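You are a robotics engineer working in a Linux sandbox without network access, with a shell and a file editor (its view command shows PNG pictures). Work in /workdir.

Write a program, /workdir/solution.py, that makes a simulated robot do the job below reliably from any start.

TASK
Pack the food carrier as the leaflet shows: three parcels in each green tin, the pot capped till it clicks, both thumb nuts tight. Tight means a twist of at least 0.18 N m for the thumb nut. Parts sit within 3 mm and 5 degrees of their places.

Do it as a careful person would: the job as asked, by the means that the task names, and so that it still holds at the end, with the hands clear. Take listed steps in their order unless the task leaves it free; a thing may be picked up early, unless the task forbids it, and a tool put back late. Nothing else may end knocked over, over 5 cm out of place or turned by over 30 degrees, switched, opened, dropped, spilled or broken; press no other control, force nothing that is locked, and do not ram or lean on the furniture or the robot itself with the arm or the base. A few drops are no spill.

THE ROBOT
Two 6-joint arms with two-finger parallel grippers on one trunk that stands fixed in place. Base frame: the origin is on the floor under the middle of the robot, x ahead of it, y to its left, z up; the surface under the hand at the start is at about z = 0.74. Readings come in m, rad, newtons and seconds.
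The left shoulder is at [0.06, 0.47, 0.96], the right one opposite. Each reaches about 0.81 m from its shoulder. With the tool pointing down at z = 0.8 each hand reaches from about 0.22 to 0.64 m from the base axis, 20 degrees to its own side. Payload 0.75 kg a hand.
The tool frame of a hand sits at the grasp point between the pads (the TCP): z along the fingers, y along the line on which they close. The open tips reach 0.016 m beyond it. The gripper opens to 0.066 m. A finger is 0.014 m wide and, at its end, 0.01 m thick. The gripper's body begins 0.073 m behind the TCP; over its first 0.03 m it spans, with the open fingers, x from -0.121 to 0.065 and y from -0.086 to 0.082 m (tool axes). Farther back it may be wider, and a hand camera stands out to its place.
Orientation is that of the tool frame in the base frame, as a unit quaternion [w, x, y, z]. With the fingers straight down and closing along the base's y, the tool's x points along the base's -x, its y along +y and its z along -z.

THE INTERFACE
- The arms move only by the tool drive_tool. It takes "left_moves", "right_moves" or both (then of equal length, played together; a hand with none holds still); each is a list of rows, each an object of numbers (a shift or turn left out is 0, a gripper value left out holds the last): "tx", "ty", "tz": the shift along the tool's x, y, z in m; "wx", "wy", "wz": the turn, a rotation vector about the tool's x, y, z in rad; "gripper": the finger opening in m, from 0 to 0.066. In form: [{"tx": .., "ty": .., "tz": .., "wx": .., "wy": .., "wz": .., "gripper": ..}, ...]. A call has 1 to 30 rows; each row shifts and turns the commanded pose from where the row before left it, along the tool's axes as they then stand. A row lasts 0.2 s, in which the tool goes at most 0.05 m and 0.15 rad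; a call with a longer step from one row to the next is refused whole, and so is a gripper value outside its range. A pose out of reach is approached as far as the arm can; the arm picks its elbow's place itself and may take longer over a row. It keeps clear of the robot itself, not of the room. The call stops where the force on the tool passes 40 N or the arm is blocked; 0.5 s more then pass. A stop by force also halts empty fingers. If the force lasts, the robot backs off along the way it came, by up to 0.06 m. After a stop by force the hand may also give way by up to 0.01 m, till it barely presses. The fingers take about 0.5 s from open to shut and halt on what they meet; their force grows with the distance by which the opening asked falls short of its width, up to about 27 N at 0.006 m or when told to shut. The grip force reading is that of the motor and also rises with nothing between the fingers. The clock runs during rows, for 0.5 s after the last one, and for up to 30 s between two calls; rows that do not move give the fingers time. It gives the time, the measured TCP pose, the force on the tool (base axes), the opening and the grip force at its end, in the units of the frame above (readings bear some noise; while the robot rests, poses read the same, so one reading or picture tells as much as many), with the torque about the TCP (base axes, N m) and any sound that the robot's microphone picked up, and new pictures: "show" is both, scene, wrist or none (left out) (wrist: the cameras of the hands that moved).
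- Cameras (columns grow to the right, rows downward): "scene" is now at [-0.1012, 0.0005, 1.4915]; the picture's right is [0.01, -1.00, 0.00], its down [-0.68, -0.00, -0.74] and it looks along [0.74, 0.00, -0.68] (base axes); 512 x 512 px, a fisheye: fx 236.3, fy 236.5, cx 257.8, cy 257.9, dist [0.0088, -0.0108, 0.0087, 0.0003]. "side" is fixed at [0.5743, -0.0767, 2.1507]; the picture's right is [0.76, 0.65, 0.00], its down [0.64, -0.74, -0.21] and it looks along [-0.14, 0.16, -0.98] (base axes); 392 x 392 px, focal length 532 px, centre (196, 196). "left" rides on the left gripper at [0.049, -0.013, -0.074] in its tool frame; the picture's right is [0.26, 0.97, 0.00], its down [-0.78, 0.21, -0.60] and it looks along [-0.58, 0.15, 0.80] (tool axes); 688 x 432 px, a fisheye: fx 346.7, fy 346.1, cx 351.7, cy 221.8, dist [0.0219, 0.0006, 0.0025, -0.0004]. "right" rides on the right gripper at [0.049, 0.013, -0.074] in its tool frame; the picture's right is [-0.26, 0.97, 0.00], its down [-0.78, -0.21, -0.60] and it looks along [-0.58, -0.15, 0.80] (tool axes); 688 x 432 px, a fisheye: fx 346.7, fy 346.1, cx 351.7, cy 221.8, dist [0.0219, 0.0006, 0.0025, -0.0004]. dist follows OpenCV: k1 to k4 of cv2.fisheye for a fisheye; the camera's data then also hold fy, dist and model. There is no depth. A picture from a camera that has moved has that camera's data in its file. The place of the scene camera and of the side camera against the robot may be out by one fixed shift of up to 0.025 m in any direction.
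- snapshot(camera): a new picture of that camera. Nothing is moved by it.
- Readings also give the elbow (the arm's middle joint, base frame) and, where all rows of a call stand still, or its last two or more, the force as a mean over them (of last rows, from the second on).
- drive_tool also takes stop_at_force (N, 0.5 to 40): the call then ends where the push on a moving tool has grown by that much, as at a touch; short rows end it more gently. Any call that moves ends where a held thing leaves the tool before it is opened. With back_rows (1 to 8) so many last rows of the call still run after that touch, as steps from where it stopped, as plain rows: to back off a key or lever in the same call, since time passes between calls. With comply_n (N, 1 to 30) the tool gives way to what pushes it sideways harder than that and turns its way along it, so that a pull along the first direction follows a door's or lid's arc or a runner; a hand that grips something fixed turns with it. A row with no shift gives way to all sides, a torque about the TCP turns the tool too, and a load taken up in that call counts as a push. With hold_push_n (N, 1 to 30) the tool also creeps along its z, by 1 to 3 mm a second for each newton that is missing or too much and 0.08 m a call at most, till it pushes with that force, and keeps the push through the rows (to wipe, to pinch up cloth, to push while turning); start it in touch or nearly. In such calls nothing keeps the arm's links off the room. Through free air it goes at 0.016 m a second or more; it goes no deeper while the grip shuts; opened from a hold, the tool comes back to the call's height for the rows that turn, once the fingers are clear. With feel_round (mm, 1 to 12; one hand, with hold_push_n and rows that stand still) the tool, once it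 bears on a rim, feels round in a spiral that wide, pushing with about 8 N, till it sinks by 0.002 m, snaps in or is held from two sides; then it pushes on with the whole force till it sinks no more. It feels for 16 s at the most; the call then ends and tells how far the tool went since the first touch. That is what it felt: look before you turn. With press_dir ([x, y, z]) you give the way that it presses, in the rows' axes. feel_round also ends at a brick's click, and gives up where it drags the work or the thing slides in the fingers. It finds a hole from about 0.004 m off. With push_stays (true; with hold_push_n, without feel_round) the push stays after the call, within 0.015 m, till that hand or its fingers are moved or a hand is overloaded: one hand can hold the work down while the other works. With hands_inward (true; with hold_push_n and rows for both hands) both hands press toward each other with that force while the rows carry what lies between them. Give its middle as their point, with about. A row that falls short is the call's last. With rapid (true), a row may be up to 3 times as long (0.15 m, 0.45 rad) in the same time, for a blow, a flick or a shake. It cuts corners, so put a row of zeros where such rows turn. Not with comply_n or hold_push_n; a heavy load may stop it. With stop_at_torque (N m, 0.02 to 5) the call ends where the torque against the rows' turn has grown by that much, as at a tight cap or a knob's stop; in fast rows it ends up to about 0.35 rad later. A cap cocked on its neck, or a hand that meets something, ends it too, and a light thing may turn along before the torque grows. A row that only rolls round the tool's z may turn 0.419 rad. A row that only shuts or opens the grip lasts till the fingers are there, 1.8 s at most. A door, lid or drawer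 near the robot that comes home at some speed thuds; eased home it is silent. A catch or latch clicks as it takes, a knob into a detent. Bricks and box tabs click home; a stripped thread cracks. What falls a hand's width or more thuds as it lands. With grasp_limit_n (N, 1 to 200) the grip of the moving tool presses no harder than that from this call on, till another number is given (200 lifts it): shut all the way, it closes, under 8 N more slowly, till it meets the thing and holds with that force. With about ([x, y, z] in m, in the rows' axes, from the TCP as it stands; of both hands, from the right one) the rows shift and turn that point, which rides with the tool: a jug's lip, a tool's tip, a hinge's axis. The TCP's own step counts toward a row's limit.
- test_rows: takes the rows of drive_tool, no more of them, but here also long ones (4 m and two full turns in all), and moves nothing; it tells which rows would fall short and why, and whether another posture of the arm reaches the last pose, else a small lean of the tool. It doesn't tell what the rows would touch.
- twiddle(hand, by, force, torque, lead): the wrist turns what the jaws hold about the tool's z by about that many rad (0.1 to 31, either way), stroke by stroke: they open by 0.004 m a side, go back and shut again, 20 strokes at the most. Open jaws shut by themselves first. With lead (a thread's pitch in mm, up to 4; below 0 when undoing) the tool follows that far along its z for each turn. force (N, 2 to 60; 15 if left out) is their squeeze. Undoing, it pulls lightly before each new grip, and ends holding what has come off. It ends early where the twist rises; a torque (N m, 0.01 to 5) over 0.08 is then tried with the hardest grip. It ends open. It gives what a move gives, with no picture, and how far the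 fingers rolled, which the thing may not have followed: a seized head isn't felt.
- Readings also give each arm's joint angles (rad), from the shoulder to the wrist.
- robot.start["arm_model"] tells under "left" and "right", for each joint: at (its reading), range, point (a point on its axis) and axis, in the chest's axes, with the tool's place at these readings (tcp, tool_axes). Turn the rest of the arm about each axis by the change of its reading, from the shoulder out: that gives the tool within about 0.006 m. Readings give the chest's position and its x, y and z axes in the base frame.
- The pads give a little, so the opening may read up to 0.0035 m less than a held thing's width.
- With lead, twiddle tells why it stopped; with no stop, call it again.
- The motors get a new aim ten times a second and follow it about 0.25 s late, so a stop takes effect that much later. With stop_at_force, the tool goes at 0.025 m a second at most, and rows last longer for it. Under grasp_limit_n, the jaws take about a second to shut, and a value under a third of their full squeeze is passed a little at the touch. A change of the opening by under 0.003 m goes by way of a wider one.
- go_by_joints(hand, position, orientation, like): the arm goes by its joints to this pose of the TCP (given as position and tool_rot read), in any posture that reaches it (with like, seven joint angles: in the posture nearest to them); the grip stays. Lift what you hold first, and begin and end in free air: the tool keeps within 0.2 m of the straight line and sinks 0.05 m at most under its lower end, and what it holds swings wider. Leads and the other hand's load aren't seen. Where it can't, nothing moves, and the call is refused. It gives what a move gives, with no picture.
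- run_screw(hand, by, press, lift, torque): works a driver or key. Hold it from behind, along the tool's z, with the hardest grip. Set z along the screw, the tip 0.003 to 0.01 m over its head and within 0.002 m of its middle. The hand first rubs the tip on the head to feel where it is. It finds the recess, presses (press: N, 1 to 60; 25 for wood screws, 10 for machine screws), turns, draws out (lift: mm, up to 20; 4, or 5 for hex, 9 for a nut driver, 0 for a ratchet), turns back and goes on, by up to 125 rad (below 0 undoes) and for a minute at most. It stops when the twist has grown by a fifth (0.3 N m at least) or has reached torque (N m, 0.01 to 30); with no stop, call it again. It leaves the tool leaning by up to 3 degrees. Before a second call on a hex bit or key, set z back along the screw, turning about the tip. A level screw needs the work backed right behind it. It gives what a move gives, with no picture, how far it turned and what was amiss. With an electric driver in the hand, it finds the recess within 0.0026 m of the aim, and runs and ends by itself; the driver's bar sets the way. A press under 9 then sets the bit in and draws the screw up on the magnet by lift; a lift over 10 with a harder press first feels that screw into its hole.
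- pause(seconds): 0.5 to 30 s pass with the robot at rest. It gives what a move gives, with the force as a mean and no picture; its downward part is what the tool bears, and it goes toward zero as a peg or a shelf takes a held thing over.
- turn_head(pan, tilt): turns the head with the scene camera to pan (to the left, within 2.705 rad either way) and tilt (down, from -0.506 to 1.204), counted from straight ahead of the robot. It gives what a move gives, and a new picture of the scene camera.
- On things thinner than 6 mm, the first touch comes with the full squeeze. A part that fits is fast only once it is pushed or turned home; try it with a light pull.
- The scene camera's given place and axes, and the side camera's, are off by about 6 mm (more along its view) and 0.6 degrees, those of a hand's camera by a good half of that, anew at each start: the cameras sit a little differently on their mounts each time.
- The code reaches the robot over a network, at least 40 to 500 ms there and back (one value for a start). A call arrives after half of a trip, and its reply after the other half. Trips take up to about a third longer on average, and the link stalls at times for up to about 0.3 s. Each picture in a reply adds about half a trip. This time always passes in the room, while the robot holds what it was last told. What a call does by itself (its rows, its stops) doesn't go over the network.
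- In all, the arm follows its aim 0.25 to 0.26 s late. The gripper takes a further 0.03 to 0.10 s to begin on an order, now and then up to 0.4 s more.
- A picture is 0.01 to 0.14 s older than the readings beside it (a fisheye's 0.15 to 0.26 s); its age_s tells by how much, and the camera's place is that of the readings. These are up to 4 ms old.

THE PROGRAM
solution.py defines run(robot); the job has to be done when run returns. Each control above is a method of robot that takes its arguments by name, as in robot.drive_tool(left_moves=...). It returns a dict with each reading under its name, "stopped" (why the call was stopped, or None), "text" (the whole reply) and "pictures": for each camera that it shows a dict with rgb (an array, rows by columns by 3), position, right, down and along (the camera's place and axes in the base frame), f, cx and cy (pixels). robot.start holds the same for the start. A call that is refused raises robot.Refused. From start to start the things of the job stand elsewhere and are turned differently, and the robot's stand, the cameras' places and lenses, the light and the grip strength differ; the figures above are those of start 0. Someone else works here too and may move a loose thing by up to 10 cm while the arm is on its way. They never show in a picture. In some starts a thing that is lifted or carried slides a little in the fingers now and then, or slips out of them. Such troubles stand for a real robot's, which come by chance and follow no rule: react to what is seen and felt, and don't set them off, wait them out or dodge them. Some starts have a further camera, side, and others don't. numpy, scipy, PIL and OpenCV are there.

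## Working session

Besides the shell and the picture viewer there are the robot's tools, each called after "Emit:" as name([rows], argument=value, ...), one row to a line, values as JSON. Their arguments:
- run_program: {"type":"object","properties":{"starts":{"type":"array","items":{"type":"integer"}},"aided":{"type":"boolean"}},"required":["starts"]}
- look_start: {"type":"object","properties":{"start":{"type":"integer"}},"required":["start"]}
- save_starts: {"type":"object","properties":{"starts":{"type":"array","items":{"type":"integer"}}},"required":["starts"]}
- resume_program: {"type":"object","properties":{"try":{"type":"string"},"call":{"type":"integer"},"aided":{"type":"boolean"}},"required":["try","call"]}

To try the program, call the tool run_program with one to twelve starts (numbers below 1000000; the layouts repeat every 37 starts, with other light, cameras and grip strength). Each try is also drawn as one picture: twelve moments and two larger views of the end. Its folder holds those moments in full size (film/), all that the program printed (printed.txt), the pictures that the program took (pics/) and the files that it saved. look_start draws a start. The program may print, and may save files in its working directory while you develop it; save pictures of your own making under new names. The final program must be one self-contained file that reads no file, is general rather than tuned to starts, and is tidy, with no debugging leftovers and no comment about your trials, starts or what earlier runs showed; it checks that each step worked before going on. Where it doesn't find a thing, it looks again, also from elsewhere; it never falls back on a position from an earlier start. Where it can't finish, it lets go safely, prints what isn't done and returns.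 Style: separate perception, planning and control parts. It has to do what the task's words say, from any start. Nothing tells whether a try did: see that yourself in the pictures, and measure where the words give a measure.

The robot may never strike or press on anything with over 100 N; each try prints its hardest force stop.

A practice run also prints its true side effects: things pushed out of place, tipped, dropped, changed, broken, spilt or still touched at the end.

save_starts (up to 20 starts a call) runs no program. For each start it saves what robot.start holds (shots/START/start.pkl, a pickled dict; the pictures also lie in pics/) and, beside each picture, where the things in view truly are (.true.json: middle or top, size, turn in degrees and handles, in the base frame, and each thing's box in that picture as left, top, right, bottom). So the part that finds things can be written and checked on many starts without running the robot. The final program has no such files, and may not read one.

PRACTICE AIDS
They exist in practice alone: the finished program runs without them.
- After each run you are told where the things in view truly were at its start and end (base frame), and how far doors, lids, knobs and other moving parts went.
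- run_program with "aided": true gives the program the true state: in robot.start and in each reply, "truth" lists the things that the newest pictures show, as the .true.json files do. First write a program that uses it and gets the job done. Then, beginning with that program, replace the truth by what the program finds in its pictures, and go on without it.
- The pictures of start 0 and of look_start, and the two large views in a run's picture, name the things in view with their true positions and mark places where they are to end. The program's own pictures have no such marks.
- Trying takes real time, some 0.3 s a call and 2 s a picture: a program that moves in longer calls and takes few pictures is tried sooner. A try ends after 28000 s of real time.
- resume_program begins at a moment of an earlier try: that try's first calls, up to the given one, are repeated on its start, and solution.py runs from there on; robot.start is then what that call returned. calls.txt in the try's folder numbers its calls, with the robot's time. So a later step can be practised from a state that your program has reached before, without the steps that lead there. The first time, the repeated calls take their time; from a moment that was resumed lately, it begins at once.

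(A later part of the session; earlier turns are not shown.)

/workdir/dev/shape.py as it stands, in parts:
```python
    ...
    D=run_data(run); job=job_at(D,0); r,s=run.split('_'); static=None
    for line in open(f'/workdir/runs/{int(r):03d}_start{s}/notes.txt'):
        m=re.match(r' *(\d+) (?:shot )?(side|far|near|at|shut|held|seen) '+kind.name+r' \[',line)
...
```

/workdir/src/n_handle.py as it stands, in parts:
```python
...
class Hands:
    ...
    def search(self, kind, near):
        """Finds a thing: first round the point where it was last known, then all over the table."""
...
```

View /workdir/runs/026_start122/film.png

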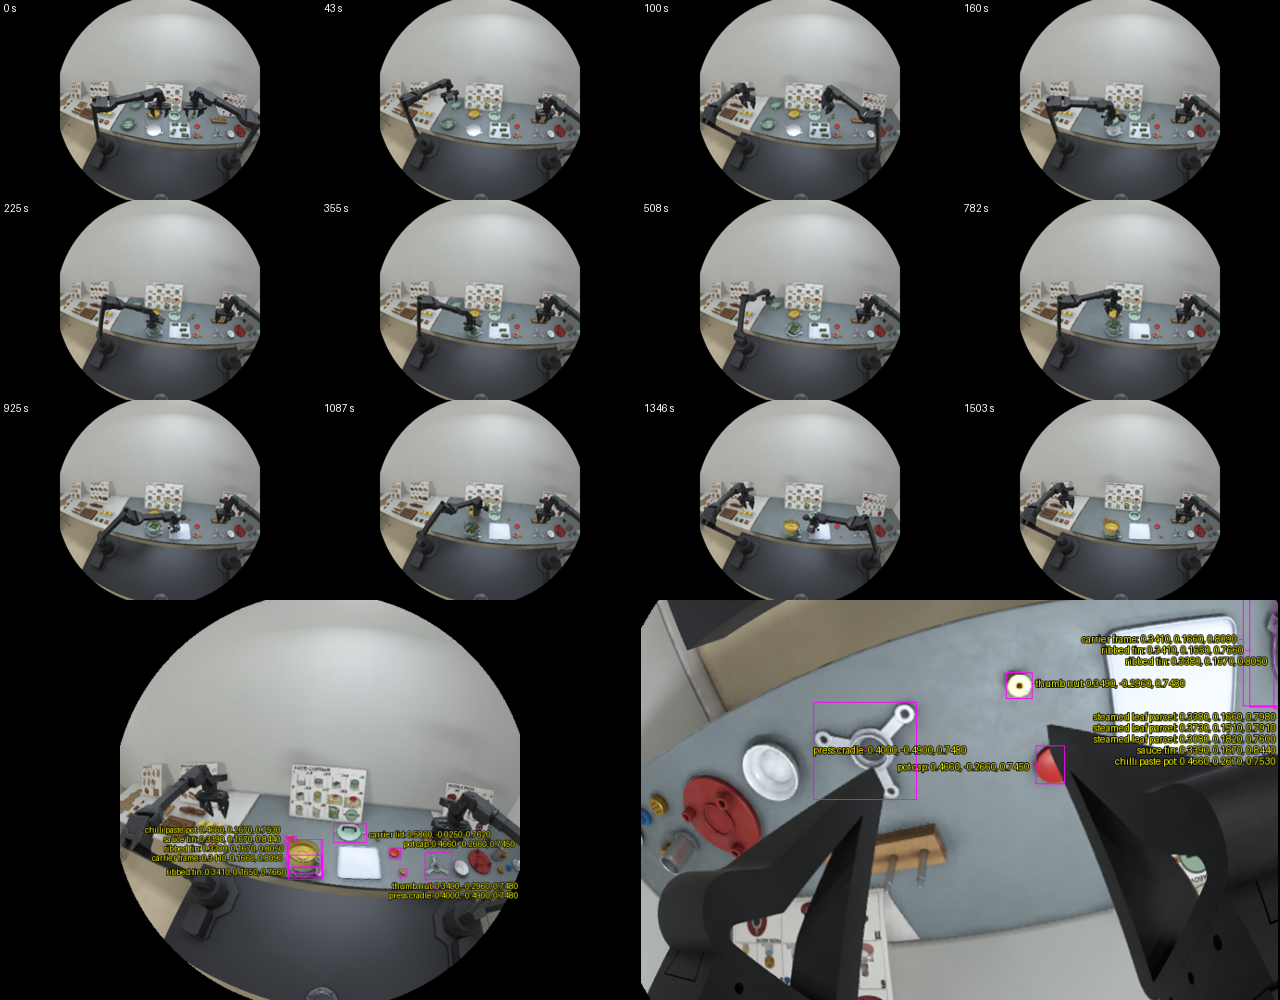

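```bash
cd /workdir && cat > nf.py <<'E'
#!/usr/bin/env python3
# nf.py RUN_START a b [level]  : notes, filtered. level 0: things only + big forces, 1: + moves, 2: + fits
import sys,re
r,s=sys.argv[1].split('_'); a,b=int(sys.argv[2]),int(sys.argv[3]); lv=int(sys.argv[4]) if len(sys.argv)>4 else 0
for l in open(f'/workdir/runs/{int(r):03d}_start{s}/notes.txt'):
    m=re.match(r' *(\d+) ',l)
    if not m or not a<=int(m[1])<=b or 'test ok' in l or '    slide' in l or 'checkpoint laid' in l: continue
    if re.match(r' *\d+   [lr] p ',l):
        F=[float(x) for x in re.search(r'F \[(.*?)\]',l)[1].split()]
        if lv<1 and max(map(abs,F))<17: continue
    elif re.match(r' *\d+   (fit|rods)',l):
        if lv<2: continue
    elif lv<1 and re.match(r' *\d+ (seen|near|base|held|nut|   j6)',l): continue
    print(re.sub(r'np.float64|truetilt','',re.sub(r'  +',' ',l.rstrip()))[:190])
E
chmod +x nf.py; ./nf.py 26_122 200 716
```

```text
213 frame frame [381.1 153.5 739.6] yaw 74.2 tilt 0.1 err [ 8.2 -5.5 -0.4] yaw -0.8  0
213 packed parcel [414.7 144.2 751.4] yaw 74.4 tilt 0.3 err [ 7.8 -6.8 -0.1] yaw -0.6  0 [-0.1 1. 0. -0. 0. 0.3]
213 == checkpoint step 5 t cpu 46.40
215 plan green tin left direct 2.84 tilt 10.00 grip [-11.1 63.8 28.1] goal [381.2 153.5 784.6]
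234 threaded 0.00 [-0. -0.1 -0.1 0. -0.1 0. ] [6.1 6.5]
241 frame frame [381.1 153.5 739.6] yaw 74.2 tilt 0.0 err [ 8.1 -5.6 -0.4] yaw -0.8  0
241 packed green tin [381.2 153.4 785.2] yaw 74.2 tilt 0.1 err [ 7.2 -5.6 0.2] yaw -0.8  0 [ 0.7 0. 0.6 -0. 0.1 0. ]
241 == checkpoint step 6 t cpu 51.44
246 found parcel [463.8 -45. 739.9] yaw 94.4 tilt 0.0 err [ 5.8 -10. -4.6] yaw -0.6  0
248 plan parcel left relay 4.99 tilt 30.00 grip [ 3. -0. 21.6] goal [540. 312. 740.]
268 plan parcel left direct 0.11 tilt 5.00 grip [ 4.5 0. 21.6] goal [381.2 153.4 792.7]
291 frame frame [380.9 152.9 739.7] yaw 74.1 tilt 0.0 err [ 7.9 -6.1 -0.3] yaw -0.9  0
291 packed parcel [381.9 152.8 789.6] yaw -106.0 tilt 0.2 err [ 7.9 -6.2 0.1] yaw -1.0  0 [ 0.2 -0.1 -0.1 0. 0. -0.2]
291 == checkpoint step 7 t cpu 59.19
307 found parcel [ 401.7 -128.1 739.9] yaw 98.0 tilt 0.1 err [ 2.7 -11.1 -4.6] yaw -1.0  0
312 plan parcel right relay 6.50 tilt 5.00 grip [ 4.5 0. 21.6] goal [384. -36. 740.]
332 plan parcel left direct 3.38 tilt 10.00 grip [ 1.4 0. 22.4] goal [415.3 143.4 802.2]
356 frame frame [379.1 153.9 739.5] yaw 74.1 tilt 0.0 err [ 6.1 -5.1 -0.5] yaw -0.9  0
356 packed parcel [416.4 143.4 789.5] yaw -106.0 tilt 0.1 err [ 7.4 -6.6 -0. ] yaw -1.0  0 [ 2.9 -1. -0. 0. -0. -0.1]
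364 slid parcel [416.4 143.4 789.5] yaw -106.0 tilt 0.1 err [10.4 -7.6 -0. ] yaw -1.0  0 [-2.9 1.6 0. ]
368 frame frame [378.9 153.7 739.5] yaw 74.0 tilt 0.0 err [ 5.9 -5.3 -0.5] yaw -1.0  0
368 packed parcel [412.6 144.2 789.5] yaw -106.0 tilt 0.1 err [ 7.6 -6.8 -0. ] yaw -1.0  0 [-0.7 0. -0. -0. -0. -0.1]
368 == checkpoint step 8 t cpu 71.50
384 found parcel [ 340.9 -146.9 739.9] yaw 89.9 tilt 0.1 err [ 2.9 -11.9 -4.6] yaw -1.1  0
389 plan parcel right relay 6.49 tilt 5.00 grip [ 4.5 0. 21.6] goal [384. -36. 740.]
414 plan parcel left direct 3.38 tilt 10.00 grip [ 1.4 0. 22.4] goal [346. 163.3 802.2]
442 frame frame [350.1 162.1 739.6] yaw 72.3 tilt 0.0 err [ 3.2 -4. -0.4] yaw 2.3  0
442 packed parcel [352. 160.7 789.7] yaw -110.5 tilt 0.2 err [ 7.1 -5.3 -0.8] yaw -0.5  12 [ 34.5 -12. 0. 0.1 0. -2.9]
447 slid parcel [352. 160.7 789.7] yaw -110.5 tilt 0.2 err [ 7.1 -5.3 0.2] yaw -0.5  11 [-21.6 8.5 2.7]
451 frame frame [346. 161.9 739.5] yaw 68.1 tilt 0.1 err [ 4. -4.1 -0.5] yaw 1.1  0
451 packed parcel [310.2 176.1 789.8] yaw -111.9 tilt 0.2 err [ 7.3 -3.9 -7.7] yaw -0.9  11 [-4. 1.2 0.1 0. 0. -0. ]
455 l p [316.6 170.6 828.8] e [ 2.6 -2.9 8.6 -0.7 -0.6 -0.2] F [-6.8 6.1 21.3] w 0.00
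456 l p [317.1 169.8 828.5] e [-1. -2.5 9.2 -0.2 -0.3 -0.9] F [-12.3 13.5 21.8] w 0.00
457 l p [318. 169.3 828.3] e [-0.1 -3. 9.1 0. -0.1 -1.1] F [-15.8 15.8 23.5] w 0.00
458 l p [318.1 169.1 828.2] e [ 0. -3.2 9. 0.1 0.1 -1.1] F [-17.9 16.9 25.1] w 0.00
459 l p [319.1 168. 827.9] e [ 1. -4.3 8.6 0.3 0.3 -1.7] F [-18.4 17.6 25.9] w 0.00
459 slid parcel [310.2 176.1 789.8] yaw -111.9 tilt 0.2 err [ 3.3 -0.9 -5.7] yaw 1.1  10 [ 2.5 -2.6 -1. ]
463 frame frame [344.5 162.7 739.5] yaw 68.6 tilt 0.1 err [ 2.5 -3.4 -0.5] yaw 1.6  0
463 packed parcel [313.9 173.4 789.7] yaw -114.3 tilt 0.1 err [ 7. -3.6 -6.8] yaw -1.3  10 [ 1.3 -2. 0. -0. -0. -2.9]
467 l p [319.7 171.3 827.5] e [ 0.1 -0. 7.8 -0.1 -0.1 0.1] F [-4. 4.2 22.5] w 0.00
471 slid parcel [313.9 173.4 789.7] yaw -114.3 tilt 0.1 err [ 7. -3.6 -6.8] yaw -1.3  11 [-0.4 0.4 0.6]
475 frame frame [345.3 162.2 739.6] yaw 68.4 tilt 0.1 err [ 3.4 -3.8 -0.4] yaw 1.4  0
475 packed parcel [312.7 177.7 789.8] yaw -114.3 tilt 0.2 err [ 7.7 -4.3 -7.7] yaw -1.3  11 [-0.8 2.7 0.1 0. 0. -2.7]
479 l p [319.2 173.9 828.7] e [ 2.7 -1.2 8.4 -0.5 -0.5 0.3] F [-5.5 7.1 20.3] w 0.30
480 l p [319.2 173.3 828.2] e [ 1.9 0.9 8.6 -0.1 -0.2 -0.2] F [-12.7 15.9 21.7] w 0.30
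481 l p [319.3 173.2 828.1] e [ 2. 0.8 8.5 0. -0.1 -0.2] F [-13.4 16.4 22.6] w 0.30
482 l p [319.4 173. 828.1] e [ 2.1 0.6 8.5 0.3 0. -0.3] F [-14.6 19.5 25.3] w 0.30
483 l p [320.6 171.9 827.9] e [ 3.3 -0.5 8.4 0.4 0.1 -0.3] F [-16. 21.2 26.9] w 0.30
483 slid parcel [312.7 177.7 789.8] yaw -114.3 tilt 0.2 err [ 4.7 -1.3 -5.7] yaw -1.3  10 [ 1.4 -2. -0.8]
487 frame frame [344.6 162.1 739.6] yaw 68.7 tilt 0.1 err [ 2.6 -3.9 -0.4] yaw 1.7  0
487 packed parcel [315. 174.3 789.8] yaw -114.5 tilt 0.2 err [ 7. -4.7 -6.7] yaw -1.5  10 [ 2.3 -0.5 0.1 0. 0. -3.3]
487 == checkpoint step 9 t cpu 86.25
489 plan yellow tin left direct 2.77 tilt 15.00 grip [-23. 60.6 27.5] goal [344.6 162.1 822.6]
510 threaded 0.00 [ 1.1 0.4 -1. -0.8 0.6 -0.6] [3.7 0.9]
517 threaded 1.00 [ 1. 0.2 -0.7 -0.6 1.6 -0. ] [5.6 1.3]
525 threaded 2.00 [ 0.5 0.2 -0.6 -0.5 0.3 -0.3] [3.3 1.4]
533 threaded 3.00 [ 1.2 0.3 -0.6 -0.5 1.8 -0.3] [7.5 2.2]
534 TROUBLE the yellow tin does not go over the rods
547 found yellow tin [515.1 166.6 739.7] yaw -0.3 tilt 0.3 err [ 7.2 -7.4 -0.3] yaw -1.3  0
550 frame frame [344.6 161.8 739.6] yaw 68.0 tilt 0.1 err [ 2.7 -4.3 -0.4] yaw 2.0  0
552 plan yellow tin left direct 4.04 tilt 15.00 grip [-23. 60.6 27.5] goal [344.7 161.7 822.6]
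572 threaded 0.00 [ 1.2 0.4 -0.5 -0.7 0.6 -1.1] [3.1 1.7]
580 threaded 1.00 [-0.5 -0.1 0.2 0.1 0.5 0.3] [8.6 7.5]
582 l p [283. 163. 860.9] e [ 2.9 -2.9 7.7 -1. -0.7 0.9] F [-2.2 5.9 21.4] w 3.40
587 frame frame [343.5 162.6 739.6] yaw 68.1 tilt 0.1 err [ 2.5 -3.5 -0.4] yaw 3.1  0
587 packed yellow tin [342.9 163.1 824.4] yaw 68.1 tilt 1.3 err [ 4.3 -4.1 -0.6] yaw 3.1  11 [-0.6 0.6 1.8 0.7 1. -0. ]
587 == checkpoint step 10 t cpu 101.98
591 plan pot right relay 3.98 tilt 5.00 grip [ 1.2 -2.1 27.2] goal [372. -24. 740.]
599 TROUBLE the pot has slipped out of the fingers
606 found pot [ 349. -247.6 739.9] yaw -1.5 tilt 0.0 err [ 2. -6.6 -0.1] yaw -1.5  0
608 plan pot right relay 3.98 tilt 5.00 grip [ 1.2 -2.1 27.2] goal [372. -24. 740.]
627 plan pot left direct 0.56 tilt 10.00 grip [-1.4 0. 27.4] goal [343. 163.1 829.4]
630 TROUBLE the pot is not where it was
637 found pot [376.1 -22.6 740. ] yaw 0.0 tilt 0.0 err [ 6.1 -7.6 -4. ] yaw 63.0  0
639 plan pot left direct 0.60 tilt 10.00 grip [ 0.7 -1.2 27.4] goal [343. 163.1 829.4]
642 TROUBLE the pot is not where it was
649 found pot [376.1 -23.3 740.1] yaw 0.0 tilt 0.0 err [ 6.1 -8.3 -3.9] yaw 63.0  0
651 plan pot left direct 0.61 tilt 10.00 grip [ 0.7 -1.2 27.4] goal [343. 163.1 829.4]
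654 TROUBLE the pot is not where it was
661 found pot [375.8 -23.2 740.1] yaw -0.0 tilt 0.0 err [ 5.8 -8.2 -3.9] yaw 63.0  0
663 plan pot left direct 0.61 tilt 10.00 grip [ 0.7 -1.2 27.4] goal [343. 163.1 829.4]
666 TROUBLE the pot is not where it was
673 found pot [375.9 -22.7 740.1] yaw -0.1 tilt 0.0 err [ 5.9 -7.7 -3.9] yaw 62.9  0
675 plan pot left direct 0.60 tilt 10.00 grip [ 0.7 -1.2 27.4] goal [343. 163.1 829.4]
691 TROUBLE the carrier is not where it was
704 found pot [503.7 214.7 739.9] yaw 1.2 tilt 0.0 err [ 7.7 -7.3 -0.1] yaw -47.8  0
707 frame frame [343.6 162.3 739.7] yaw 67.7 tilt 0.1 err [ 2.6 -3.7 -0.3] yaw 2.7  0
709 plan pot left direct 0.12 tilt 0.00 grip [ 2.5 2.5 27. ] goal [343.1 162.8 829.5]
712 TROUBLE the pot is not where it was
```

```bash
cd /workdir && ./nf.py 26_122 414 443 1; ./nf.py 26_122 0 50 0 | cut -c1-400; grep " found \[" runs/026_start122/notes.txt
```

```text
414 plan parcel left direct 3.38 tilt 10.00 grip [ 1.4 0. 22.4] goal [346. 163.3 802.2]
416 l p [389.2 -31.1 812.8] e [ 4. 5.6 -9.6 1.4 -0.1 0.2] F [ 0.2 -2.5 3.9] w 66.10
417 seen parcel [387.4 -35.8 740.3] yaw -60.5 tilt 0.0 err [ 5.4 -6.8 -4.2] yaw -0.5  0
418 l p [386.5 -35.7 782.2] e [-1.5 1.3 -1.4 0.3 0.4 0. ] F [-2.4 3.4 4.9] w 42.10
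419 near parcel [388.1 -36.8 740.6] yaw -59.8 tilt 0.0 err [ 6.1 -7.8 -3.9] yaw 0.2  0
420 l p [390.7 -38.9 783.9] e [ 1.9 -0.9 -0.1 -0.2 -0.5 0.1] F [ 2.2 -3.8 3.8] w 42.10
421 l p [387.7 -36.3 781.9] e [-1.1 1.7 -2. 0.5 0.3 -0.2] F [-10.6 16. 3.8] w 42.10
422 l p [389.4 -39.3 785.6] e [ 0.7 -1.3 1.6 -0.4 -0.2 0. ] F [ 3.8 -5.2 1.8] w 42.10
423 l p [387.7 -36.3 761.2] e [-1.1 1.7 -1.8 0.7 0.4 -0.1] F [-9.4 15. 3.7] w 42.10
424 l p [388.5 -37.6 761.2] e [-0.3 0.4 -1.7 0.3 0.2 -0. ] F [-3.5 5.4 2.5] w 28.20
425 l p [388.6 -37.6 797.6] e [-0.2 0.4 -0.4 0.4 0.2 -0. ] F [ 3. -4.5 -7.8] w 28.20
426 held parcel [386.9 -34.4 780.3] yaw -59.6 tilt 0.2 err [ 3.9 -5.5 -0.2] yaw -0.6  0
428 l p [345.3 159.6 855.3] e [ 0.4 -0.3 3.3 -0.6 -0.1 0.3] F [ 1.3 -0.6 5. ] w 28.20
429 held parcel [346.3 163.1 838.4] yaw -105.6 tilt 0.6 err [ 7.3 -4.8 0.9] yaw -0.6  1
429 base green tin [380.2 153.8 785.1] yaw 74.1 tilt 0.1 err [ 7.3 -5.2 0.1] yaw -0.9  0
430 l p [345.6 159. 832.2] e [-0. -0.8 1.2 -0.1 0. -0.3] F [ 1.5 -0.7 3.6] w 28.20
431 held parcel [346.4 162.3 815.5] yaw -106.1 tilt 0.2 err [ 7.4 -5.7 0. ] yaw -0.1  0
431 base green tin [380. 153.5 785.1] yaw 74.1 tilt 0.1 err [ 7.1 -5.5 0.1] yaw -0.9  0
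432 l p [344.5 159.2 826.6] e [-1.1 -0.7 -0.3 0.1 0. -0.1] F [ 1.3 -1.6 4.8] w 28.20
433 l p [346.2 160.3 826.4] e [ 0.5 0.5 -0.5 -0. -0.2 -0.1] F [ 1.1 -0.8 4.4] w 28.20
434 l p [346.2 160.8 821.5] e [ 0.6 0.9 2.6 -0.1 -0.2 0.1] F [-4.8 6.4 7.2] w 28.20
435 l p [348.3 157.9 821.4] e [ 2.7 -1.9 2.5 -0.3 -0. 0.3] F [-7.8 9.1 7. ] w 28.20
436 l p [348.2 158.1 821.1] e [ 2.6 -1.8 2.2 -0.4 -0.6 -0. ] F [ 8.2 -6.3 6.2] w 28.20
437 l p [347.3 158.6 821.4] e [ 1.6 -1.3 2.5 -0.5 -0.4 -0.2] F [ 5.7 -3.5 14.2] w 28.20
438 l p [346.3 158.6 821.4] e [ 0.7 -1.2 2.5 -0.4 -0.4 -0. ] F [ 4.1 -2.3 14.3] w 32.40
439 l p [344.6 162.3 854.9] e [ -1.8 3.7 -11.5 1.3 1. 0.1] F [ 6.4 -4.9 -11.4] w 31.20
441 l p [389.1 156.2 934.8] e [ -4.8 0.9 -10.9 1.2 1.5 -0.2] F [ 1.1 -0.9 3.4] w 66.10
442 frame frame [350.1 162.1 739.6] yaw 72.3 tilt 0.0 err [ 3.2 -4. -0.4] yaw 2.3  0
442 packed parcel [352. 160.7 789.7] yaw -110.5 tilt 0.2 err [ 7.1 -5.3 -0.8] yaw -0.5  12 [ 34.5 -12. 0. 0.1 0. -2.9]
 42 r p [ 319.1 -28. 1019.1] e [-0.9 2. -0.9 -0.1 0. 0. ] F [15.1 22.6 6.4] w 66.10
 45 r p [ 439.6 -101. 980.8] e [-0.4 -1. 0.8 0.1 0.6 -0.2] F [18.8 17.9 4.4] w 66.10
 46 found [('frame', 8), ('pot', 6), ('cap', 6), ('thumb nut', 6), ('green tin', 5), ('parcel', 5), ('yellow tin', 4), ('thumb nut', 4), ('parcel', 3), ('green tin', 2), ('parcel', 2)]
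 46 == checkpoint step 0 t cpu 24.09
 46 found [('frame', 8), ('pot', 6), ('cap', 6), ('thumb nut', 6), ('green tin', 5), ('parcel', 5), ('yellow tin', 4), ('thumb nut', 4), ('parcel', 3), ('green tin', 2), ('parcel', 2)]
```

```bash
cd /workdir && ./nf.py 26_122 627 631 2;  ./nf.py 26_122 675 692 2; ./nf.py 26_122 704 713 2
```

```text
627 plan pot left direct 0.56 tilt 10.00 grip [-1.4 0. 27.4] goal [343. 163.1 829.4]
629 l p [376.5 -16.6 815.2] e [ 2.9 6.4 -12.2 1.7 -0.1 -0.2] F [-2.4 1.9 4. ] w 65.60
630 fit pot [ 2.9 -1.1 0.1 -0. -0. 5.9] support 0.30 0.30
630 TROUBLE the pot is not where it was
631 l p [376.4 -16.4 814.8] e [-0.1 0.2 -0.4 0.1 0. 0. ] F [-1.9 2.8 4.2] w 65.60
675 plan pot left direct 0.60 tilt 10.00 grip [ 0.7 -1.2 27.4] goal [343. 163.1 829.4]
677 l p [378.5 -23.9 830.4] e [ 1.9 0. 3. -0. 0. 0. ] F [ 1.4 -1.9 3.6] w 65.60
678 fit pot [-0.5 0.7 0.3 -0. -0. 8.8] support 0.67 0.67
678 seen pot [375.4 -22. 740.3] yaw 8.7 tilt 0.0 err [ 5.4 -7. -3.7] yaw 71.7  0
679 l p [375.1 -24.7 793.2] e [-1.1 -1.6 0.5 -0. 0.2 -0.1] F [ 0.7 -1.9 3.7] w 65.60
680 fit pot [ 0.9 0.8 0.2 0. -0. 0. ] support 0.63 0.63
680 near pot [376.3 -21.2 740.5] yaw 8.7 tilt 0.0 err [ 6.3 -6.2 -3.5] yaw 71.7  0
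681 l p [376.8 -21.2 791.3] e [-0.4 1.1 -1.6 -0.1 -0.1 0.1] F [ 1.8 -2. 3. ] w 65.60
682 l p [377.5 -23. 770.4] e [ 0.4 -0.7 2.5 -0.2 -0.1 0. ] F [-7.6 11.6 3.5] w 65.60
683 l p [377. -22.3 765.9] e [-0.2 0. -2. 0.4 0.3 -0.1] F [-9.5 13.9 3.4] w 65.60
684 l p [377.2 -22.6 766.3] e [ 0.1 -0.3 -1.6 0.4 0.3 0.1] F [-8.2 12.2 2.8] w 46.30
685 l p [377.4 -22.5 801.1] e [ 0.3 -0.2 -1.8 0.3 0.2 0. ] F [ 5.9 -9.6 -7.7] w 46.30
686 fit pot [-0.1 0.3 -0.3 0.8 1.2 -0. ] support 0.78 0.78
686 fit pot [-1. 1.1 3.9 -0. -0. 0. ] support 0.88 0.90
686 fit pot [-1. 1.2 3.9 -0. -0. 0. ] support 0.90 0.92
686 fit pot [-1.1 1.2 4.1 0. -0. 0. ] support 0.90 0.93
686 held pot [375.5 -20.1 779.2] yaw 8.7 tilt 0.2 err [ 4.5 -6.1 0.2] yaw 71.7  0
688 l p [345.5 161.4 897. ] e [-0.5 0.6 0.8 -0. 0.1 0.1] F [ 1.3 -1.1 4. ] w 46.30
689 fit pot [-0.1 0.1 0.1 0.1 0.1 -0. ] support 0.92 0.95
689 fit pot [-0.2 0.1 0.2 0.1 0.1 -0.1] support 0.92 0.95
689 fit pot [-0.2 0.1 0.2 0.2 0.1 0. ] support 0.92 0.96
689 fit pot [-0.2 0.1 0.2 0.2 0.1 0. ] support 0.92 0.96
689 held pot [342.4 163.7 875.3] yaw 23.1 tilt 1.5 err [ 7.7 -5.5 1.3] yaw 71.1  1
689 fit yellow tin [ 1. -0.9 0.1 0. 0. -0. ] support 0.21 0.59
689 base yellow tin [344. 162.2 824.5] yaw 68.1 tilt 1.3 err [ 5.3 -5. -0.5] yaw 3.1  11
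690 l p [347. 159.5 869.9] e [-0. -0.4 0.7 -0.1 0.1 -0. ] F [ 0.7 -1.2 4.1] w 46.30
691 fit pot [-0. 0. 0. 0.1 0.1 -0. ] support 0.93 0.97
691 fit pot [-0.1 0. 0. 0.1 0.1 -0. ] support 0.92 0.95
691 fit pot [-0.1 0. 0. 0.1 0.1 0. ] support 0.92 0.95
691 fit pot [-0.1 0. 0.1 0.1 0.1 0. ] support 0.93 0.97
691 held pot [343.9 161.8 848.3] yaw 23.0 tilt 1.5 err [ 7.2 -5.4 0.3] yaw 71.0  1
691 fit yellow tin [ 0.6 -0.6 0. 0. -0. -0. ] support 0.13 0.25
691 TROUBLE the carrier is not where it was
692 l p [346.9 159.8 869.4] e [-0.1 0.3 -0.5 0.1 0.1 0. ] F [0.2 0.4 3.2] w 46.30
704 fit pot [ 0.2 -0.3 -0.1 0. 0. 0.2] support 0.90 0.90
704 found pot [503.7 214.7 739.9] yaw 1.2 tilt 0.0 err [ 7.7 -7.3 -0.1] yaw -47.8  0
706 l p [360.1 163.7 946.2] e [ 0.8 1.8 0.3 0.2 -0.4 -0. ] F [0.8 0.1 4.8] w 66.10
707 fit yellow tin [-0.9 0.6 -0. 0. 0. -0.4] support 0.51 0.74
707 frame frame [343.6 162.3 739.7] yaw 67.7 tilt 0.1 err [ 2.6 -3.7 -0.3] yaw 2.7  0
709 plan pot left direct 0.12 tilt 0.00 grip [ 2.5 2.5 27. ] goal [343.1 162.8 829.5]
711 l p [505.1 215.8 824.7] e [-1. -1.4 -2.1 -0.2 0.3 0.1] F [ 1.7 -1. 3.7] w 66.10
712 fit pot [ 3.1 8.9 0. -0. 0. 0. ] support 0.05 0.05
712 TROUBLE the pot is not where it was
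713 l p [504.6 216.2 824. ] e [-0.5 0.4 -0.7 0.1 0.1 0. ] F [ 2.7 -0.4 4.3] w 66.10
```

```bash
cd /workdir && ./nf.py 26_112 135 262 1 | cut -c1-250; grep -n " test " runs/026_start112/notes.txt | grep -v "test ok" | sed -n '1,12p' | cut -c1-330
```

```text
135 test left hand would fall short: row 20, 21, 22 (row 20: the arm would meet the robot's body; short by 0.021 m and 0.0 rad; no clear posture reaches the last pose from here; it does with
136 test left hand would fall short: row 28, 29, 30 (row 28: the arm would meet the robot's body; short by 0.017 m and 0.0 rad; no clear posture reaches the last pose from here; it does with
137 test left hand would fall short: row 20, 21, 22 (row 20: the arm would meet the robot's body; short by 0.021 m and 0.0 rad; no clear posture reaches the last pose from here; it does with
138 test left hand would fall short: row 28, 29, 30 (row 28: the arm would meet the robot's body; short by 0.017 m and 0.0 rad; no clear posture reaches the last pose from here; it does with
139 test left hand would fall short: row 20, 21, 22 (row 20: the arm would meet the robot's body; short by 0.021 m and 0.0 rad; no clear posture reaches the last pose from here; it does with
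140 test left hand would fall short: row 28, 29, 30 (row 28: the arm would meet the robot's body; short by 0.019 m and 0.0 rad; no clear posture reaches the last pose from here; it does with
141 test left hand would fall short: row 20, 21, 22 (row 20: the arm would meet the robot's body; short by 0.02 m and 0.0 rad; no clear posture reaches the last pose from here; it does with 
142 test left hand would fall short: row 28, 29, 30 (row 28: the arm would meet the robot's body; short by 0.01 m and 0.0 rad; no clear posture reaches the last pose from here; it does with 
143 test left hand would fall short: row 20, 21 (row 20: the arm would meet the robot's body; short by 0.018 m and 0.0 rad; no clear posture reaches the last pose from here; it does with the
145 plan parcel left relay 12.31 tilt 12.00 grip [-13.5 -2.5 22.5] goal [384. 192. 740.]
147 l p [227.3 74.7 824.9] e [ 0.1 1.1 -1.7 0.6 -0.1 -0.1] F [ 1. -2.8 5.5] w 66.00
148 seen parcel [224.3 87.8 744.2] yaw 96.0 tilt 0.0 err [-1.7 -0.2 -0.3] yaw -0.0  0
149 l p [227.2 75. 800.7] e [-1. 0.3 13. 0.2 0.2 -0.1] F [-1.1 3.6 2.2] w 42.00 fell short left hand out of reach, approached as far as the arm can: row 2 (row 2: the arm would meet the robo
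149 TROUBLE the left arm fell short
150 l p [227.2 75.8 800.2] e [-0. 0.8 -0.5 0.2 0. -0.1] F [-2.8 3.7 3.1] w 42.00
151 l p [227.6 75.2 850.2] e [ 0.4 -0.5 -0. 0.2 0.2 0.1] F [ 0.5 -0.1 -7.5] w 42.00
155 l p [229.7 93.4 953.4] e [ 0.2 -0.4 2. -0.4 -0.3 0.2] F [ 1.5 -2.2 5.1] w 66.00
156 found parcel [223.7 87.1 744.2] yaw 96.0 tilt 0.0 err [-2.3 -0.9 -0.3] yaw 0.0  0
157 test left hand would fall short: row 11, 12, 13 (row 11: the arm would meet the robot's body; short by 0.021 m and 0.0 rad; no clear posture reaches the last pose from here; it does with
158 test left hand would fall short: row 28, 29, 30 (row 28: the arm would meet the robot's body; short by 0.02 m and 0.0 rad; no clear posture reaches the last pose from here; it does with 
159 test left hand would fall short: row 11, 12, 13 (row 11: the arm would meet the robot's body; short by 0.02 m and 0.0 rad; no clear posture reaches the last pose from here; it does with 
160 test left hand would fall short: row 28, 29, 30 (row 28: the arm would meet the robot's body; short by 0.019 m and 0.0 rad; no clear posture reaches the last pose from here; it does with
161 test left hand would fall short: row 11, 12, 13 (row 11: the arm would meet the robot's body; short by 0.021 m and 0.0 rad; no clear posture reaches the last pose from here; it does with
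162 test left hand would fall short: row 28, 29, 30 (row 28: the arm would meet the robot's body; short by 0.02 m and 0.0 rad; no clear posture reaches the last pose from here; it does with 
163 test left hand would fall short: row 11, 12, 13 (row 11: the arm would meet the robot's body; short by 0.021 m and 0.0 rad; no clear posture reaches the last pose from here; it does with
164 test left hand would fall short: row 28, 29, 30 (row 28: the arm would meet the robot's body; short by 0.02 m and 0.0 rad; no clear posture reaches the last pose from here; it does with 
165 test left hand would fall short: row 11, 12, 13 (row 11: the arm would meet the robot's body; short by 0.021 m and 0.0 rad; no clear posture reaches the last pose from here; it does with
166 test left hand would fall short: row 28, 29, 30 (row 28: the arm would meet the robot's body; short by 0.02 m and 0.0 rad; no clear posture reaches the last pose from here; it does with 
167 test left hand would fall short: row 11, 12, 13 (row 11: the arm would meet the robot's body; short by 0.019 m and 0.0 rad; another posture of the arm reaches the last pose)
168 test left hand would fall short: row 28, 29, 30 (row 28: the arm would meet the robot's body; short by 0.018 m and 0.0 rad; no clear posture reaches the last pose from here; it does with
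169 test left hand would fall short: row 11, 12, 13 (row 11: the arm would meet the robot's body; short by 0.019 m and 0.0 rad; no clear posture reaches the last pose from here; it does with
170 test left hand would fall short: row 28, 29, 30 (row 28: the arm would meet the robot's body; short by 0.018 m and 0.0 rad; no clear posture reaches the last pose from here; it does with
172 plan parcel left relay 12.74 tilt 12.99 grip [-14.5 -2.4 22.6] goal [360. 468. 740.]
174 l p [227.7 74. 826.4] e [ 0.1 1.2 -0.4 0.2 0.1 0.1] F [-0.6 -1.1 4.2] w 66.00
175 seen parcel [223.9 87.8 744.4] yaw 96.0 tilt 0.0 err [-2.1 -0.2 -0.1] yaw -0.0  0
176 l p [228.9 72.6 788.7] e [ 1.1 -1. 0.6 -0.1 -0.1 -0.1] F [ 2.1 -2.3 4.8] w 41.90
177 near parcel [224.1 87.8 744.7] yaw 95.9 tilt 0.1 err [-1.9 -0.2 0.2] yaw -0.1  0
178 l p [227.5 73.9 767.3] e [-0.6 0.3 -0.1 0. 0.2 0.1] F [ 1.4 -3.3 3.7] w 41.90
179 l p [226.9 74.5 766.7] e [-1.2 0.8 -0.7 0.1 0.2 0.1] F [-0.1 0.8 6.5] w 28.90
180 l p [227.3 74.6 799.9] e [-0.7 1. -2.4 0.3 0.4 -0.1] F [ 0.8 -0.8 0. ] w 0.00 stopped in row 7 (left hand): the held thing left the tool; the commanded pose is now the measured one
180 TROUBLE the parcel has slipped out of the fingers
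181 l p [227.3 74.7 799.9] e [0. 0.1 0. 0. 0. 0.1] F [ 0. -1. 0.] w 0.00
182 l p [224.2 77.7 841.5] e [-3.1 3.1 -8.4 0.9 0.9 -0.1] F [ 1.1 -1.8 -7.3] w 0.00
186 l p [228.4 94.9 943.4] e [-1.1 0.9 -8. 0.7 0.6 -0.1] F [ 0.9 -3.5 4.8] w 66.10
187 found parcel [220.6 80.2 744.1] yaw 95.9 tilt 0.0 err [-2.4 -0.8 -0.4] yaw -0.1  0
188 test left hand would fall short: row 11, 12, 13 (row 11: the arm would meet the robot's body; short by 0.023 m and 0.0 rad; no clear posture reaches the last pose from here; it does with
189 test left hand would fall short: row 28, 29, 30 (row 28: the arm would meet the robot's body; short by 0.02 m and 0.0 rad; no clear posture reaches the last pose from here; it does with 
190 test left hand would fall short: row 11, 12, 13 (row 11: the arm would meet the robot's body; short by 0.023 m and 0.0 rad; no clear posture reaches the last pose from here; it does with
191 test left hand would fall short: row 28, 29, 30 (row 28: the arm would meet the robot's body; short by 0.02 m and 0.0 rad; no clear posture reaches the last pose from here; it does with 
192 test left hand would fall short: row 11, 12, 13 (row 11: the arm would meet the robot's body; short by 0.023 m and 0.0 rad; no clear posture reaches the last pose from here; it does with
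193 test left hand would fall short: row 28, 29, 30 (row 28: the arm would meet the robot's body; short by 0.02 m and 0.0 rad; no clear posture reaches the last pose from here; it does with 
194 test left hand would fall short: row 11, 12, 13 (row 11: the arm would meet the robot's body; short by 0.023 m and 0.0 rad; no clear posture reaches the last pose from here; it does with
195 test left hand would fall short: row 28, 29, 30 (row 28: the arm would meet the robot's body; short by 0.02 m and 0.0 rad; no clear posture reaches the last pose from here; it does with 
196 test left hand would fall short: row 11, 12, 13 (row 11: the arm would meet the robot's body; short by 0.022 m and 0.0 rad; no clear posture reaches the last pose from here; it does with
197 test left hand would fall short: row 28, 29, 30 (row 28: the arm would meet the robot's body; short by 0.019 m and 0.0 rad; no clear posture reaches the last pose from here; it does with
198 test left hand would fall short: row 11, 12, 13 (row 11: the arm would meet the robot's body; short by 0.023 m and 0.0 rad; no clear posture reaches the last pose from here; it does with
199 test left hand would fall short: row 28, 29, 30 (row 28: the arm would meet the robot's body; short by 0.022 m and 0.0 rad; no clear posture reaches the last pose from here; it does with
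200 test left hand would fall short: row 11, 12, 13 (row 11: the arm would meet the robot's body; short by 0.023 m and 0.0 rad; no clear posture reaches the last pose from here; it does with
201 test left hand would fall short: row 28, 29, 30 (row 28: the arm would meet the robot's body; short by 0.022 m and 0.0 rad; no clear posture reaches the last pose from here; it does with
202 test left hand would fall short: row 11, 12, 13 (row 11: the arm would meet the robot's body; short by 0.023 m and 0.0 rad; no clear posture reaches the last pose from here; it does with
203 test left hand would fall short: row 28, 29, 30 (row 28: the arm would meet the robot's body; short by 0.056 m and 0.0 rad; no clear posture reaches the last pose from here; it does with
204 test left hand would fall short: row 28, 29, 30 (row 28: the arm would meet the robot's body; short by 0.021 m and 0.0 rad; no clear posture reaches the last pose from here; it does with
205 test left hand would fall short: row 28, 29, 30 (row 28: the arm would meet the robot's body; short by 0.019 m and 0.0 rad; no clear posture reaches the last pose from here; it does with
206 test left hand would fall short: row 11, 12, 13 (row 11: the arm would meet the robot's body; short by 0.022 m and 0.0 rad; no clear posture reaches the last pose from here; it does with
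207 test left hand would fall short: row 28, 29, 30 (row 28: the arm would meet the robot's body; short by 0.019 m and 0.0 rad; no clear posture reaches the last pose from here; it does with
209 l p [ 328.5 501. 1026.7] e [-1.5 1. -3.3 -1.1 0.5 0.2] F [6.7 0.9 4.8] w 66.10
210 test right hand would fall short: row 26, 27, 28 (row 26: the arm would meet the robot's body; short by 0.02 m and 0.0 rad; no clear posture reaches the last pose from here; it does with
211 test right hand would fall short: row 27, 28, 29, 30 (row 27: the arm would meet the robot's body; short by 0.021 m and 0.0 rad; no clear posture reaches the last pose from here; it does
212 test right hand would fall short: row 25, 26, 27 (row 25: the arm would meet the robot's body; short by 0.019 m and 0.0 rad; no clear posture reaches the last pose from here; it does wit
213 test right hand would fall short: row 27, 28, 29, 30 (row 27: the arm would meet the robot's body; short by 0.021 m and 0.0 rad; no clear posture reaches the last pose from here; it does
214 test right hand would fall short: row 25, 26, 27, 28 (row 25: the arm would meet the robot's body; short by 0.021 m and 0.0 rad; no clear posture reaches the last pose from here; it does
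215 test right hand would fall short: row 27, 28, 29, 30 (row 27: the arm would meet the robot's body; short by 0.021 m and 0.0 rad; no clear posture reaches the last pose from here; it does
216 test right hand would fall short: row 26, 27, 28 (row 26: the arm would meet the robot's body; short by 0.02 m and 0.0 rad; no clear posture reaches the last pose from here; it does with
217 test right hand would fall short: row 27, 28, 29, 30 (row 27: the arm would meet the robot's body; short by 0.021 m and 0.0 rad; no clear posture reaches the last pose from here; it does
219 r p [ 299.5 -350.1 1031.4] e [-0.5 -0.1 1.4 -0. -0. 0. ] F [1.5 0.1 5.1] w 65.90
220 test left hand would fall short: row 24, 25, 26, 27, 28 (row 24: the arm would meet the robot's body; short by 0.01 m and 0.0 rad; no clear posture reaches the last pose from here; it do
221 test left hand would fall short: row 26, 27, 28, 29, 30 (row 26: the arm would meet the robot's body; short by 0.01 m and 0.0 rad; no clear posture reaches the last pose from here; it do
222 test left hand would fall short: row 24, 25, 26, 27, 28 (row 24: the arm would meet the robot's body; short by 0.01 m and 0.0 rad; no clear posture reaches the last pose from here; it do
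223 test left hand would fall short: row 26, 27, 28, 29, 30 (row 26: the arm would meet the robot's body; short by 0.01 m and 0.0 rad; no clear posture reaches the last pose from here; it do
224 test left hand would fall short: row 24, 25, 26, 28 (row 24: the arm would meet the robot's body; short by 0.01 m and 0.0 rad; no clear posture reaches the last pose from here; it does w
225 test left hand would fall short: row 26, 27, 28, 29, 30 (row 26: the arm would meet the robot's body; short by 0.009 m and 0.0 rad; no clear posture reaches the last pose from here; it d
227 l p [ 329.1 499.3 1030.9] e [-0.9 -0.7 0.9 0.1 -0.4 -0.2] F [0.9 1.7 5.4] w 66.10
228 test right hand would fall short: row 25, 26, 27 (row 25: the arm would meet the robot's body; short by 0.02 m and 0.0 rad; no clear posture reaches the last pose from here; it does with
229 test right hand would fall short: row 27, 28, 29, 30 (row 27: the arm would meet the robot's body; short by 0.023 m and 0.0 rad; no clear posture reaches the last pose from here; it does
231 r p [ 300. -350.7 1029.3] e [ 0. -0.7 -0.7 0.1 -0.2 0. ] F [ 0.7 -0.1 5.3] w 65.90
232 test left hand would fall short: row 23, 24, 25, 26, 27 (row 23: the arm would meet the robot's body; short by 0.009 m and 0.0 rad; no clear posture reaches the last pose from here; it d
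233 test left hand would fall short: row 26, 27, 28, 29, 30 (row 26: the arm would meet the robot's body; short by 0.009 m and 0.0 rad; no clear posture reaches the last pose from here; it d
234 test left hand would fall short: row 24, 25, 26, 27, 28 (row 24: the arm would meet the robot's body; short by 0.01 m and 0.0 rad; no clear posture reaches the last pose from here; it do
235 test left hand would fall short: row 26, 27, 28, 29, 30 (row 26: the arm would meet the robot's body; short by 0.009 m and 0.0 rad; no clear posture reaches the last pose from here; it d
236 test left hand would fall short: row 24, 25, 26, 27, 28 (row 24: the arm would meet the robot's body; short by 0.006 m and 0.0 rad; no clear posture reaches the last pose from here; it d
237 test left hand would fall short: row 26, 27, 28, 29, 30 (row 26: the arm would meet the robot's body; short by 0.004 m and 0.0 rad; no clear posture reaches the last pose from here; it d
238 test left hand would fall short: row 24, 25, 26, 27, 28 (row 24: the arm would meet the robot's body; short by 0.007 m and 0.0 rad; no clear posture reaches the last pose from here; it d
239 test left hand would fall short: row 26, 27, 28, 29, 30 (row 26: the arm would meet the robot's body; short by 0.006 m and 0.0 rad; no clear posture reaches the last pose from here; it d
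240 test left hand would fall short: row 24, 25, 26 (row 24: the arm would meet the robot's body; short by 0.009 m and 0.0 rad; no clear posture reaches the last pose from here; it does with
241 test left hand would fall short: row 26, 27, 28, 29, 30 (row 26: the arm would meet the robot's body; short by 0.009 m and 0.0 rad; no clear posture reaches the last pose from here; it d
242 test left hand would fall short: row 24, 25, 26, 27, 28 (row 24: the arm would meet the robot's body; short by 0.01 m and 0.0 rad; no clear posture reaches the last pose from here; it do
243 test left hand would fall short: row 26, 27, 28, 29, 30 (row 26: the arm would meet the robot's body; short by 0.01 m and 0.0 rad; no clear posture reaches the last pose from here; it do
244 test left hand would fall short: row 24, 25, 26, 27, 28 (row 24: the arm would meet the robot's body; short by 0.007 m and 0.0 rad; no clear posture reaches the last pose from here; it d
245 test left hand would fall short: row 26, 27, 28, 29, 30 (row 26: the arm would meet the robot's body; short by 0.007 m and 0.0 rad; no clear posture reaches the last pose from here; it d
246 test left hand would fall short: row 24, 25, 26, 27 (row 24: the arm would meet the robot's body; short by 0.007 m and 0.0 rad; no clear posture reaches the last pose from here; it does 
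247 test left hand would fall short: row 26, 27, 28, 29, 30 (row 26: the arm would meet the robot's body; short by 0.007 m and 0.0 rad; no clear posture reaches the last pose from here; it d
248 test left hand would fall short: row 24, 25, 26, 27 (row 24: the arm would meet the robot's body; short by 0.006 m and 0.0 rad; no clear posture reaches the last pose from here; it does 
249 test left hand would fall short: row 26, 27, 28, 29, 30 (row 26: the arm would meet the robot's body; short by 0.004 m and 0.0 rad; no clear posture reaches the last pose from here; it d
251 l p [ 330.1 499.8 1030.5] e [ 0.1 -0.2 0.5 0.2 -0.1 0. ] F [-0.7 -0.6 3.1] w 66.10
252 test right hand would fall short: row 25, 26, 27, 28 (row 25: the arm would meet the robot's body; short by 0.019 m and 0.0 rad; no clear posture reaches the last pose from here; it does
253 test right hand would fall short: row 27, 28, 29, 30 (row 27: the arm would meet the robot's body; short by 0.021 m and 0.0 rad; no clear posture reaches the last pose from here; it does
254 test right hand would fall short: row 25, 26, 27, 28 (row 25: the arm would meet the robot's body; short by 0.022 m and 0.0 rad; no clear posture reaches the last pose from here; it does
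255 test right hand would fall short: row 27, 28, 29, 30 (row 27: the arm would meet the robot's body; short by 0.024 m and 0.0 rad; no clear posture reaches the last pose from here; it does
256 test right hand would fall short: row 26, 27, 28 (row 26: the arm would meet the robot's body; short by 0.021 m and 0.0 rad; no clear posture reaches the last pose from here; it does wit
257 test right hand would fall short: row 27, 28, 29, 30 (row 27: the arm would meet the robot's body; short by 0.023 m and 0.0 rad; no clear posture reaches the last pose from here; it does
258 test right hand would fall short: row 25, 26, 27, 28 (row 25: the arm would meet the robot's body; short by 0.019 m and 0.0 rad; no clear posture reaches the last pose from here; it does
259 test right hand would fall short: row 27, 28, 29, 30 (row 27: the arm would meet the robot's body; short by 0.021 m and 0.0 rad; no clear posture reaches the last pose from here; it does
259 TROUBLE the parcel is out of reach
260 r p [ 299.5 -350.7 1027.4] e [-0.5 -0. -1.9 -0.2 0.4 -0.1] F [-1.1 -1.7 0.6] w 65.90
261 r p [ 299.4 -351. 1078.6] e [-0.1 -0.3 1.2 -0. -0.1 0. ] F [-0.3 -1.4 -5.9] w 65.90
219:135 test left hand would fall short: row 20, 21, 22 (row 20: the arm would meet the robot's body; short by 0.021 m and 0.0 rad; no clear posture reaches the last pose from here; it does with the tool turned by [-0.035, 0.262, 0.0] rad about the base axes)
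220:136 test left hand would fall short: row 28, 29, 30 (row 28: the arm would meet the robot's body; short by 0.017 m and 0.0 rad; no clear posture reaches the last pose from here; it does with the tool turned by [-0.035, 0.262, 0.0] rad about the base axes)
221:137 test left hand would fall short: row 20, 21, 22 (row 20: the arm would meet the robot's body; short by 0.021 m and 0.0 rad; no clear posture reaches the last pose from here; it does with the tool turned by [-0.035, 0.262, 0.0] rad about the base axes)
222:138 test left hand would fall short: row 28, 29, 30 (row 28: the arm would meet the robot's body; short by 0.017 m and 0.0 rad; no clear posture reaches the last pose from here; it does with the tool turned by [-0.035, 0.262, 0.0] rad about the base axes)
223:139 test left hand would fall short: row 20, 21, 22 (row 20: the arm would meet the robot's body; short by 0.021 m and 0.0 rad; no clear posture reaches the last pose from here; it does with the tool turned by [-0.035, 0.262, 0.0] rad about the base axes)
224:140 test left hand would fall short: row 28, 29, 30 (row 28: the arm would meet the robot's body; short by 0.019 m and 0.0 rad; no clear posture reaches the last pose from here; it does with the tool turned by [-0.035, 0.262, 0.0] rad about the base axes)
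225:141 test left hand would fall short: row 20, 21, 22 (row 20: the arm would meet the robot's body; short by 0.02 m and 0.0 rad; no clear posture reaches the last pose from here; it does with the tool turned by [-0.035, 0.262, 0.0] rad about the base axes)
226:142 test left hand would fall short: row 28, 29, 30 (row 28: the arm would meet the robot's body; short by 0.01 m and 0.0 rad; no clear posture reaches the last pose from here; it does with the tool turned by [-0.035, 0.262, 0.0] rad about the base axes)
227:143 test left hand would fall short: row 20, 21 (row 20: the arm would meet the robot's body; short by 0.018 m and 0.0 rad; no clear posture reaches the last pose from here; it does with the tool turned by [-0.035, 0.262, 0.0] rad about the base axes)
245:157 test left hand would fall short: row 11, 12, 13 (row 11: the arm would meet the robot's body; short by 0.021 m and 0.0 rad; no clear posture reaches the last pose from here; it does with the tool turned by [-0.035, 0.262, 0.0] rad about the base axes)
246:158 test left hand would fall short: row 28, 29, 30 (row 28: the arm would meet the robot's body; short by 0.02 m and 0.0 rad; no clear posture reaches the last pose from here; it does with the tool turned by [-0.035, 0.262, 0.0] rad about the base axes)
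247:159 test left hand would fall short: row 11, 12, 13 (row 11: the arm would meet the robot's body; short by 0.02 m and 0.0 rad; no clear posture reaches the last pose from here; it does with the tool turned by [-0.035, 0.262, 0.0] rad about the base axes)
```

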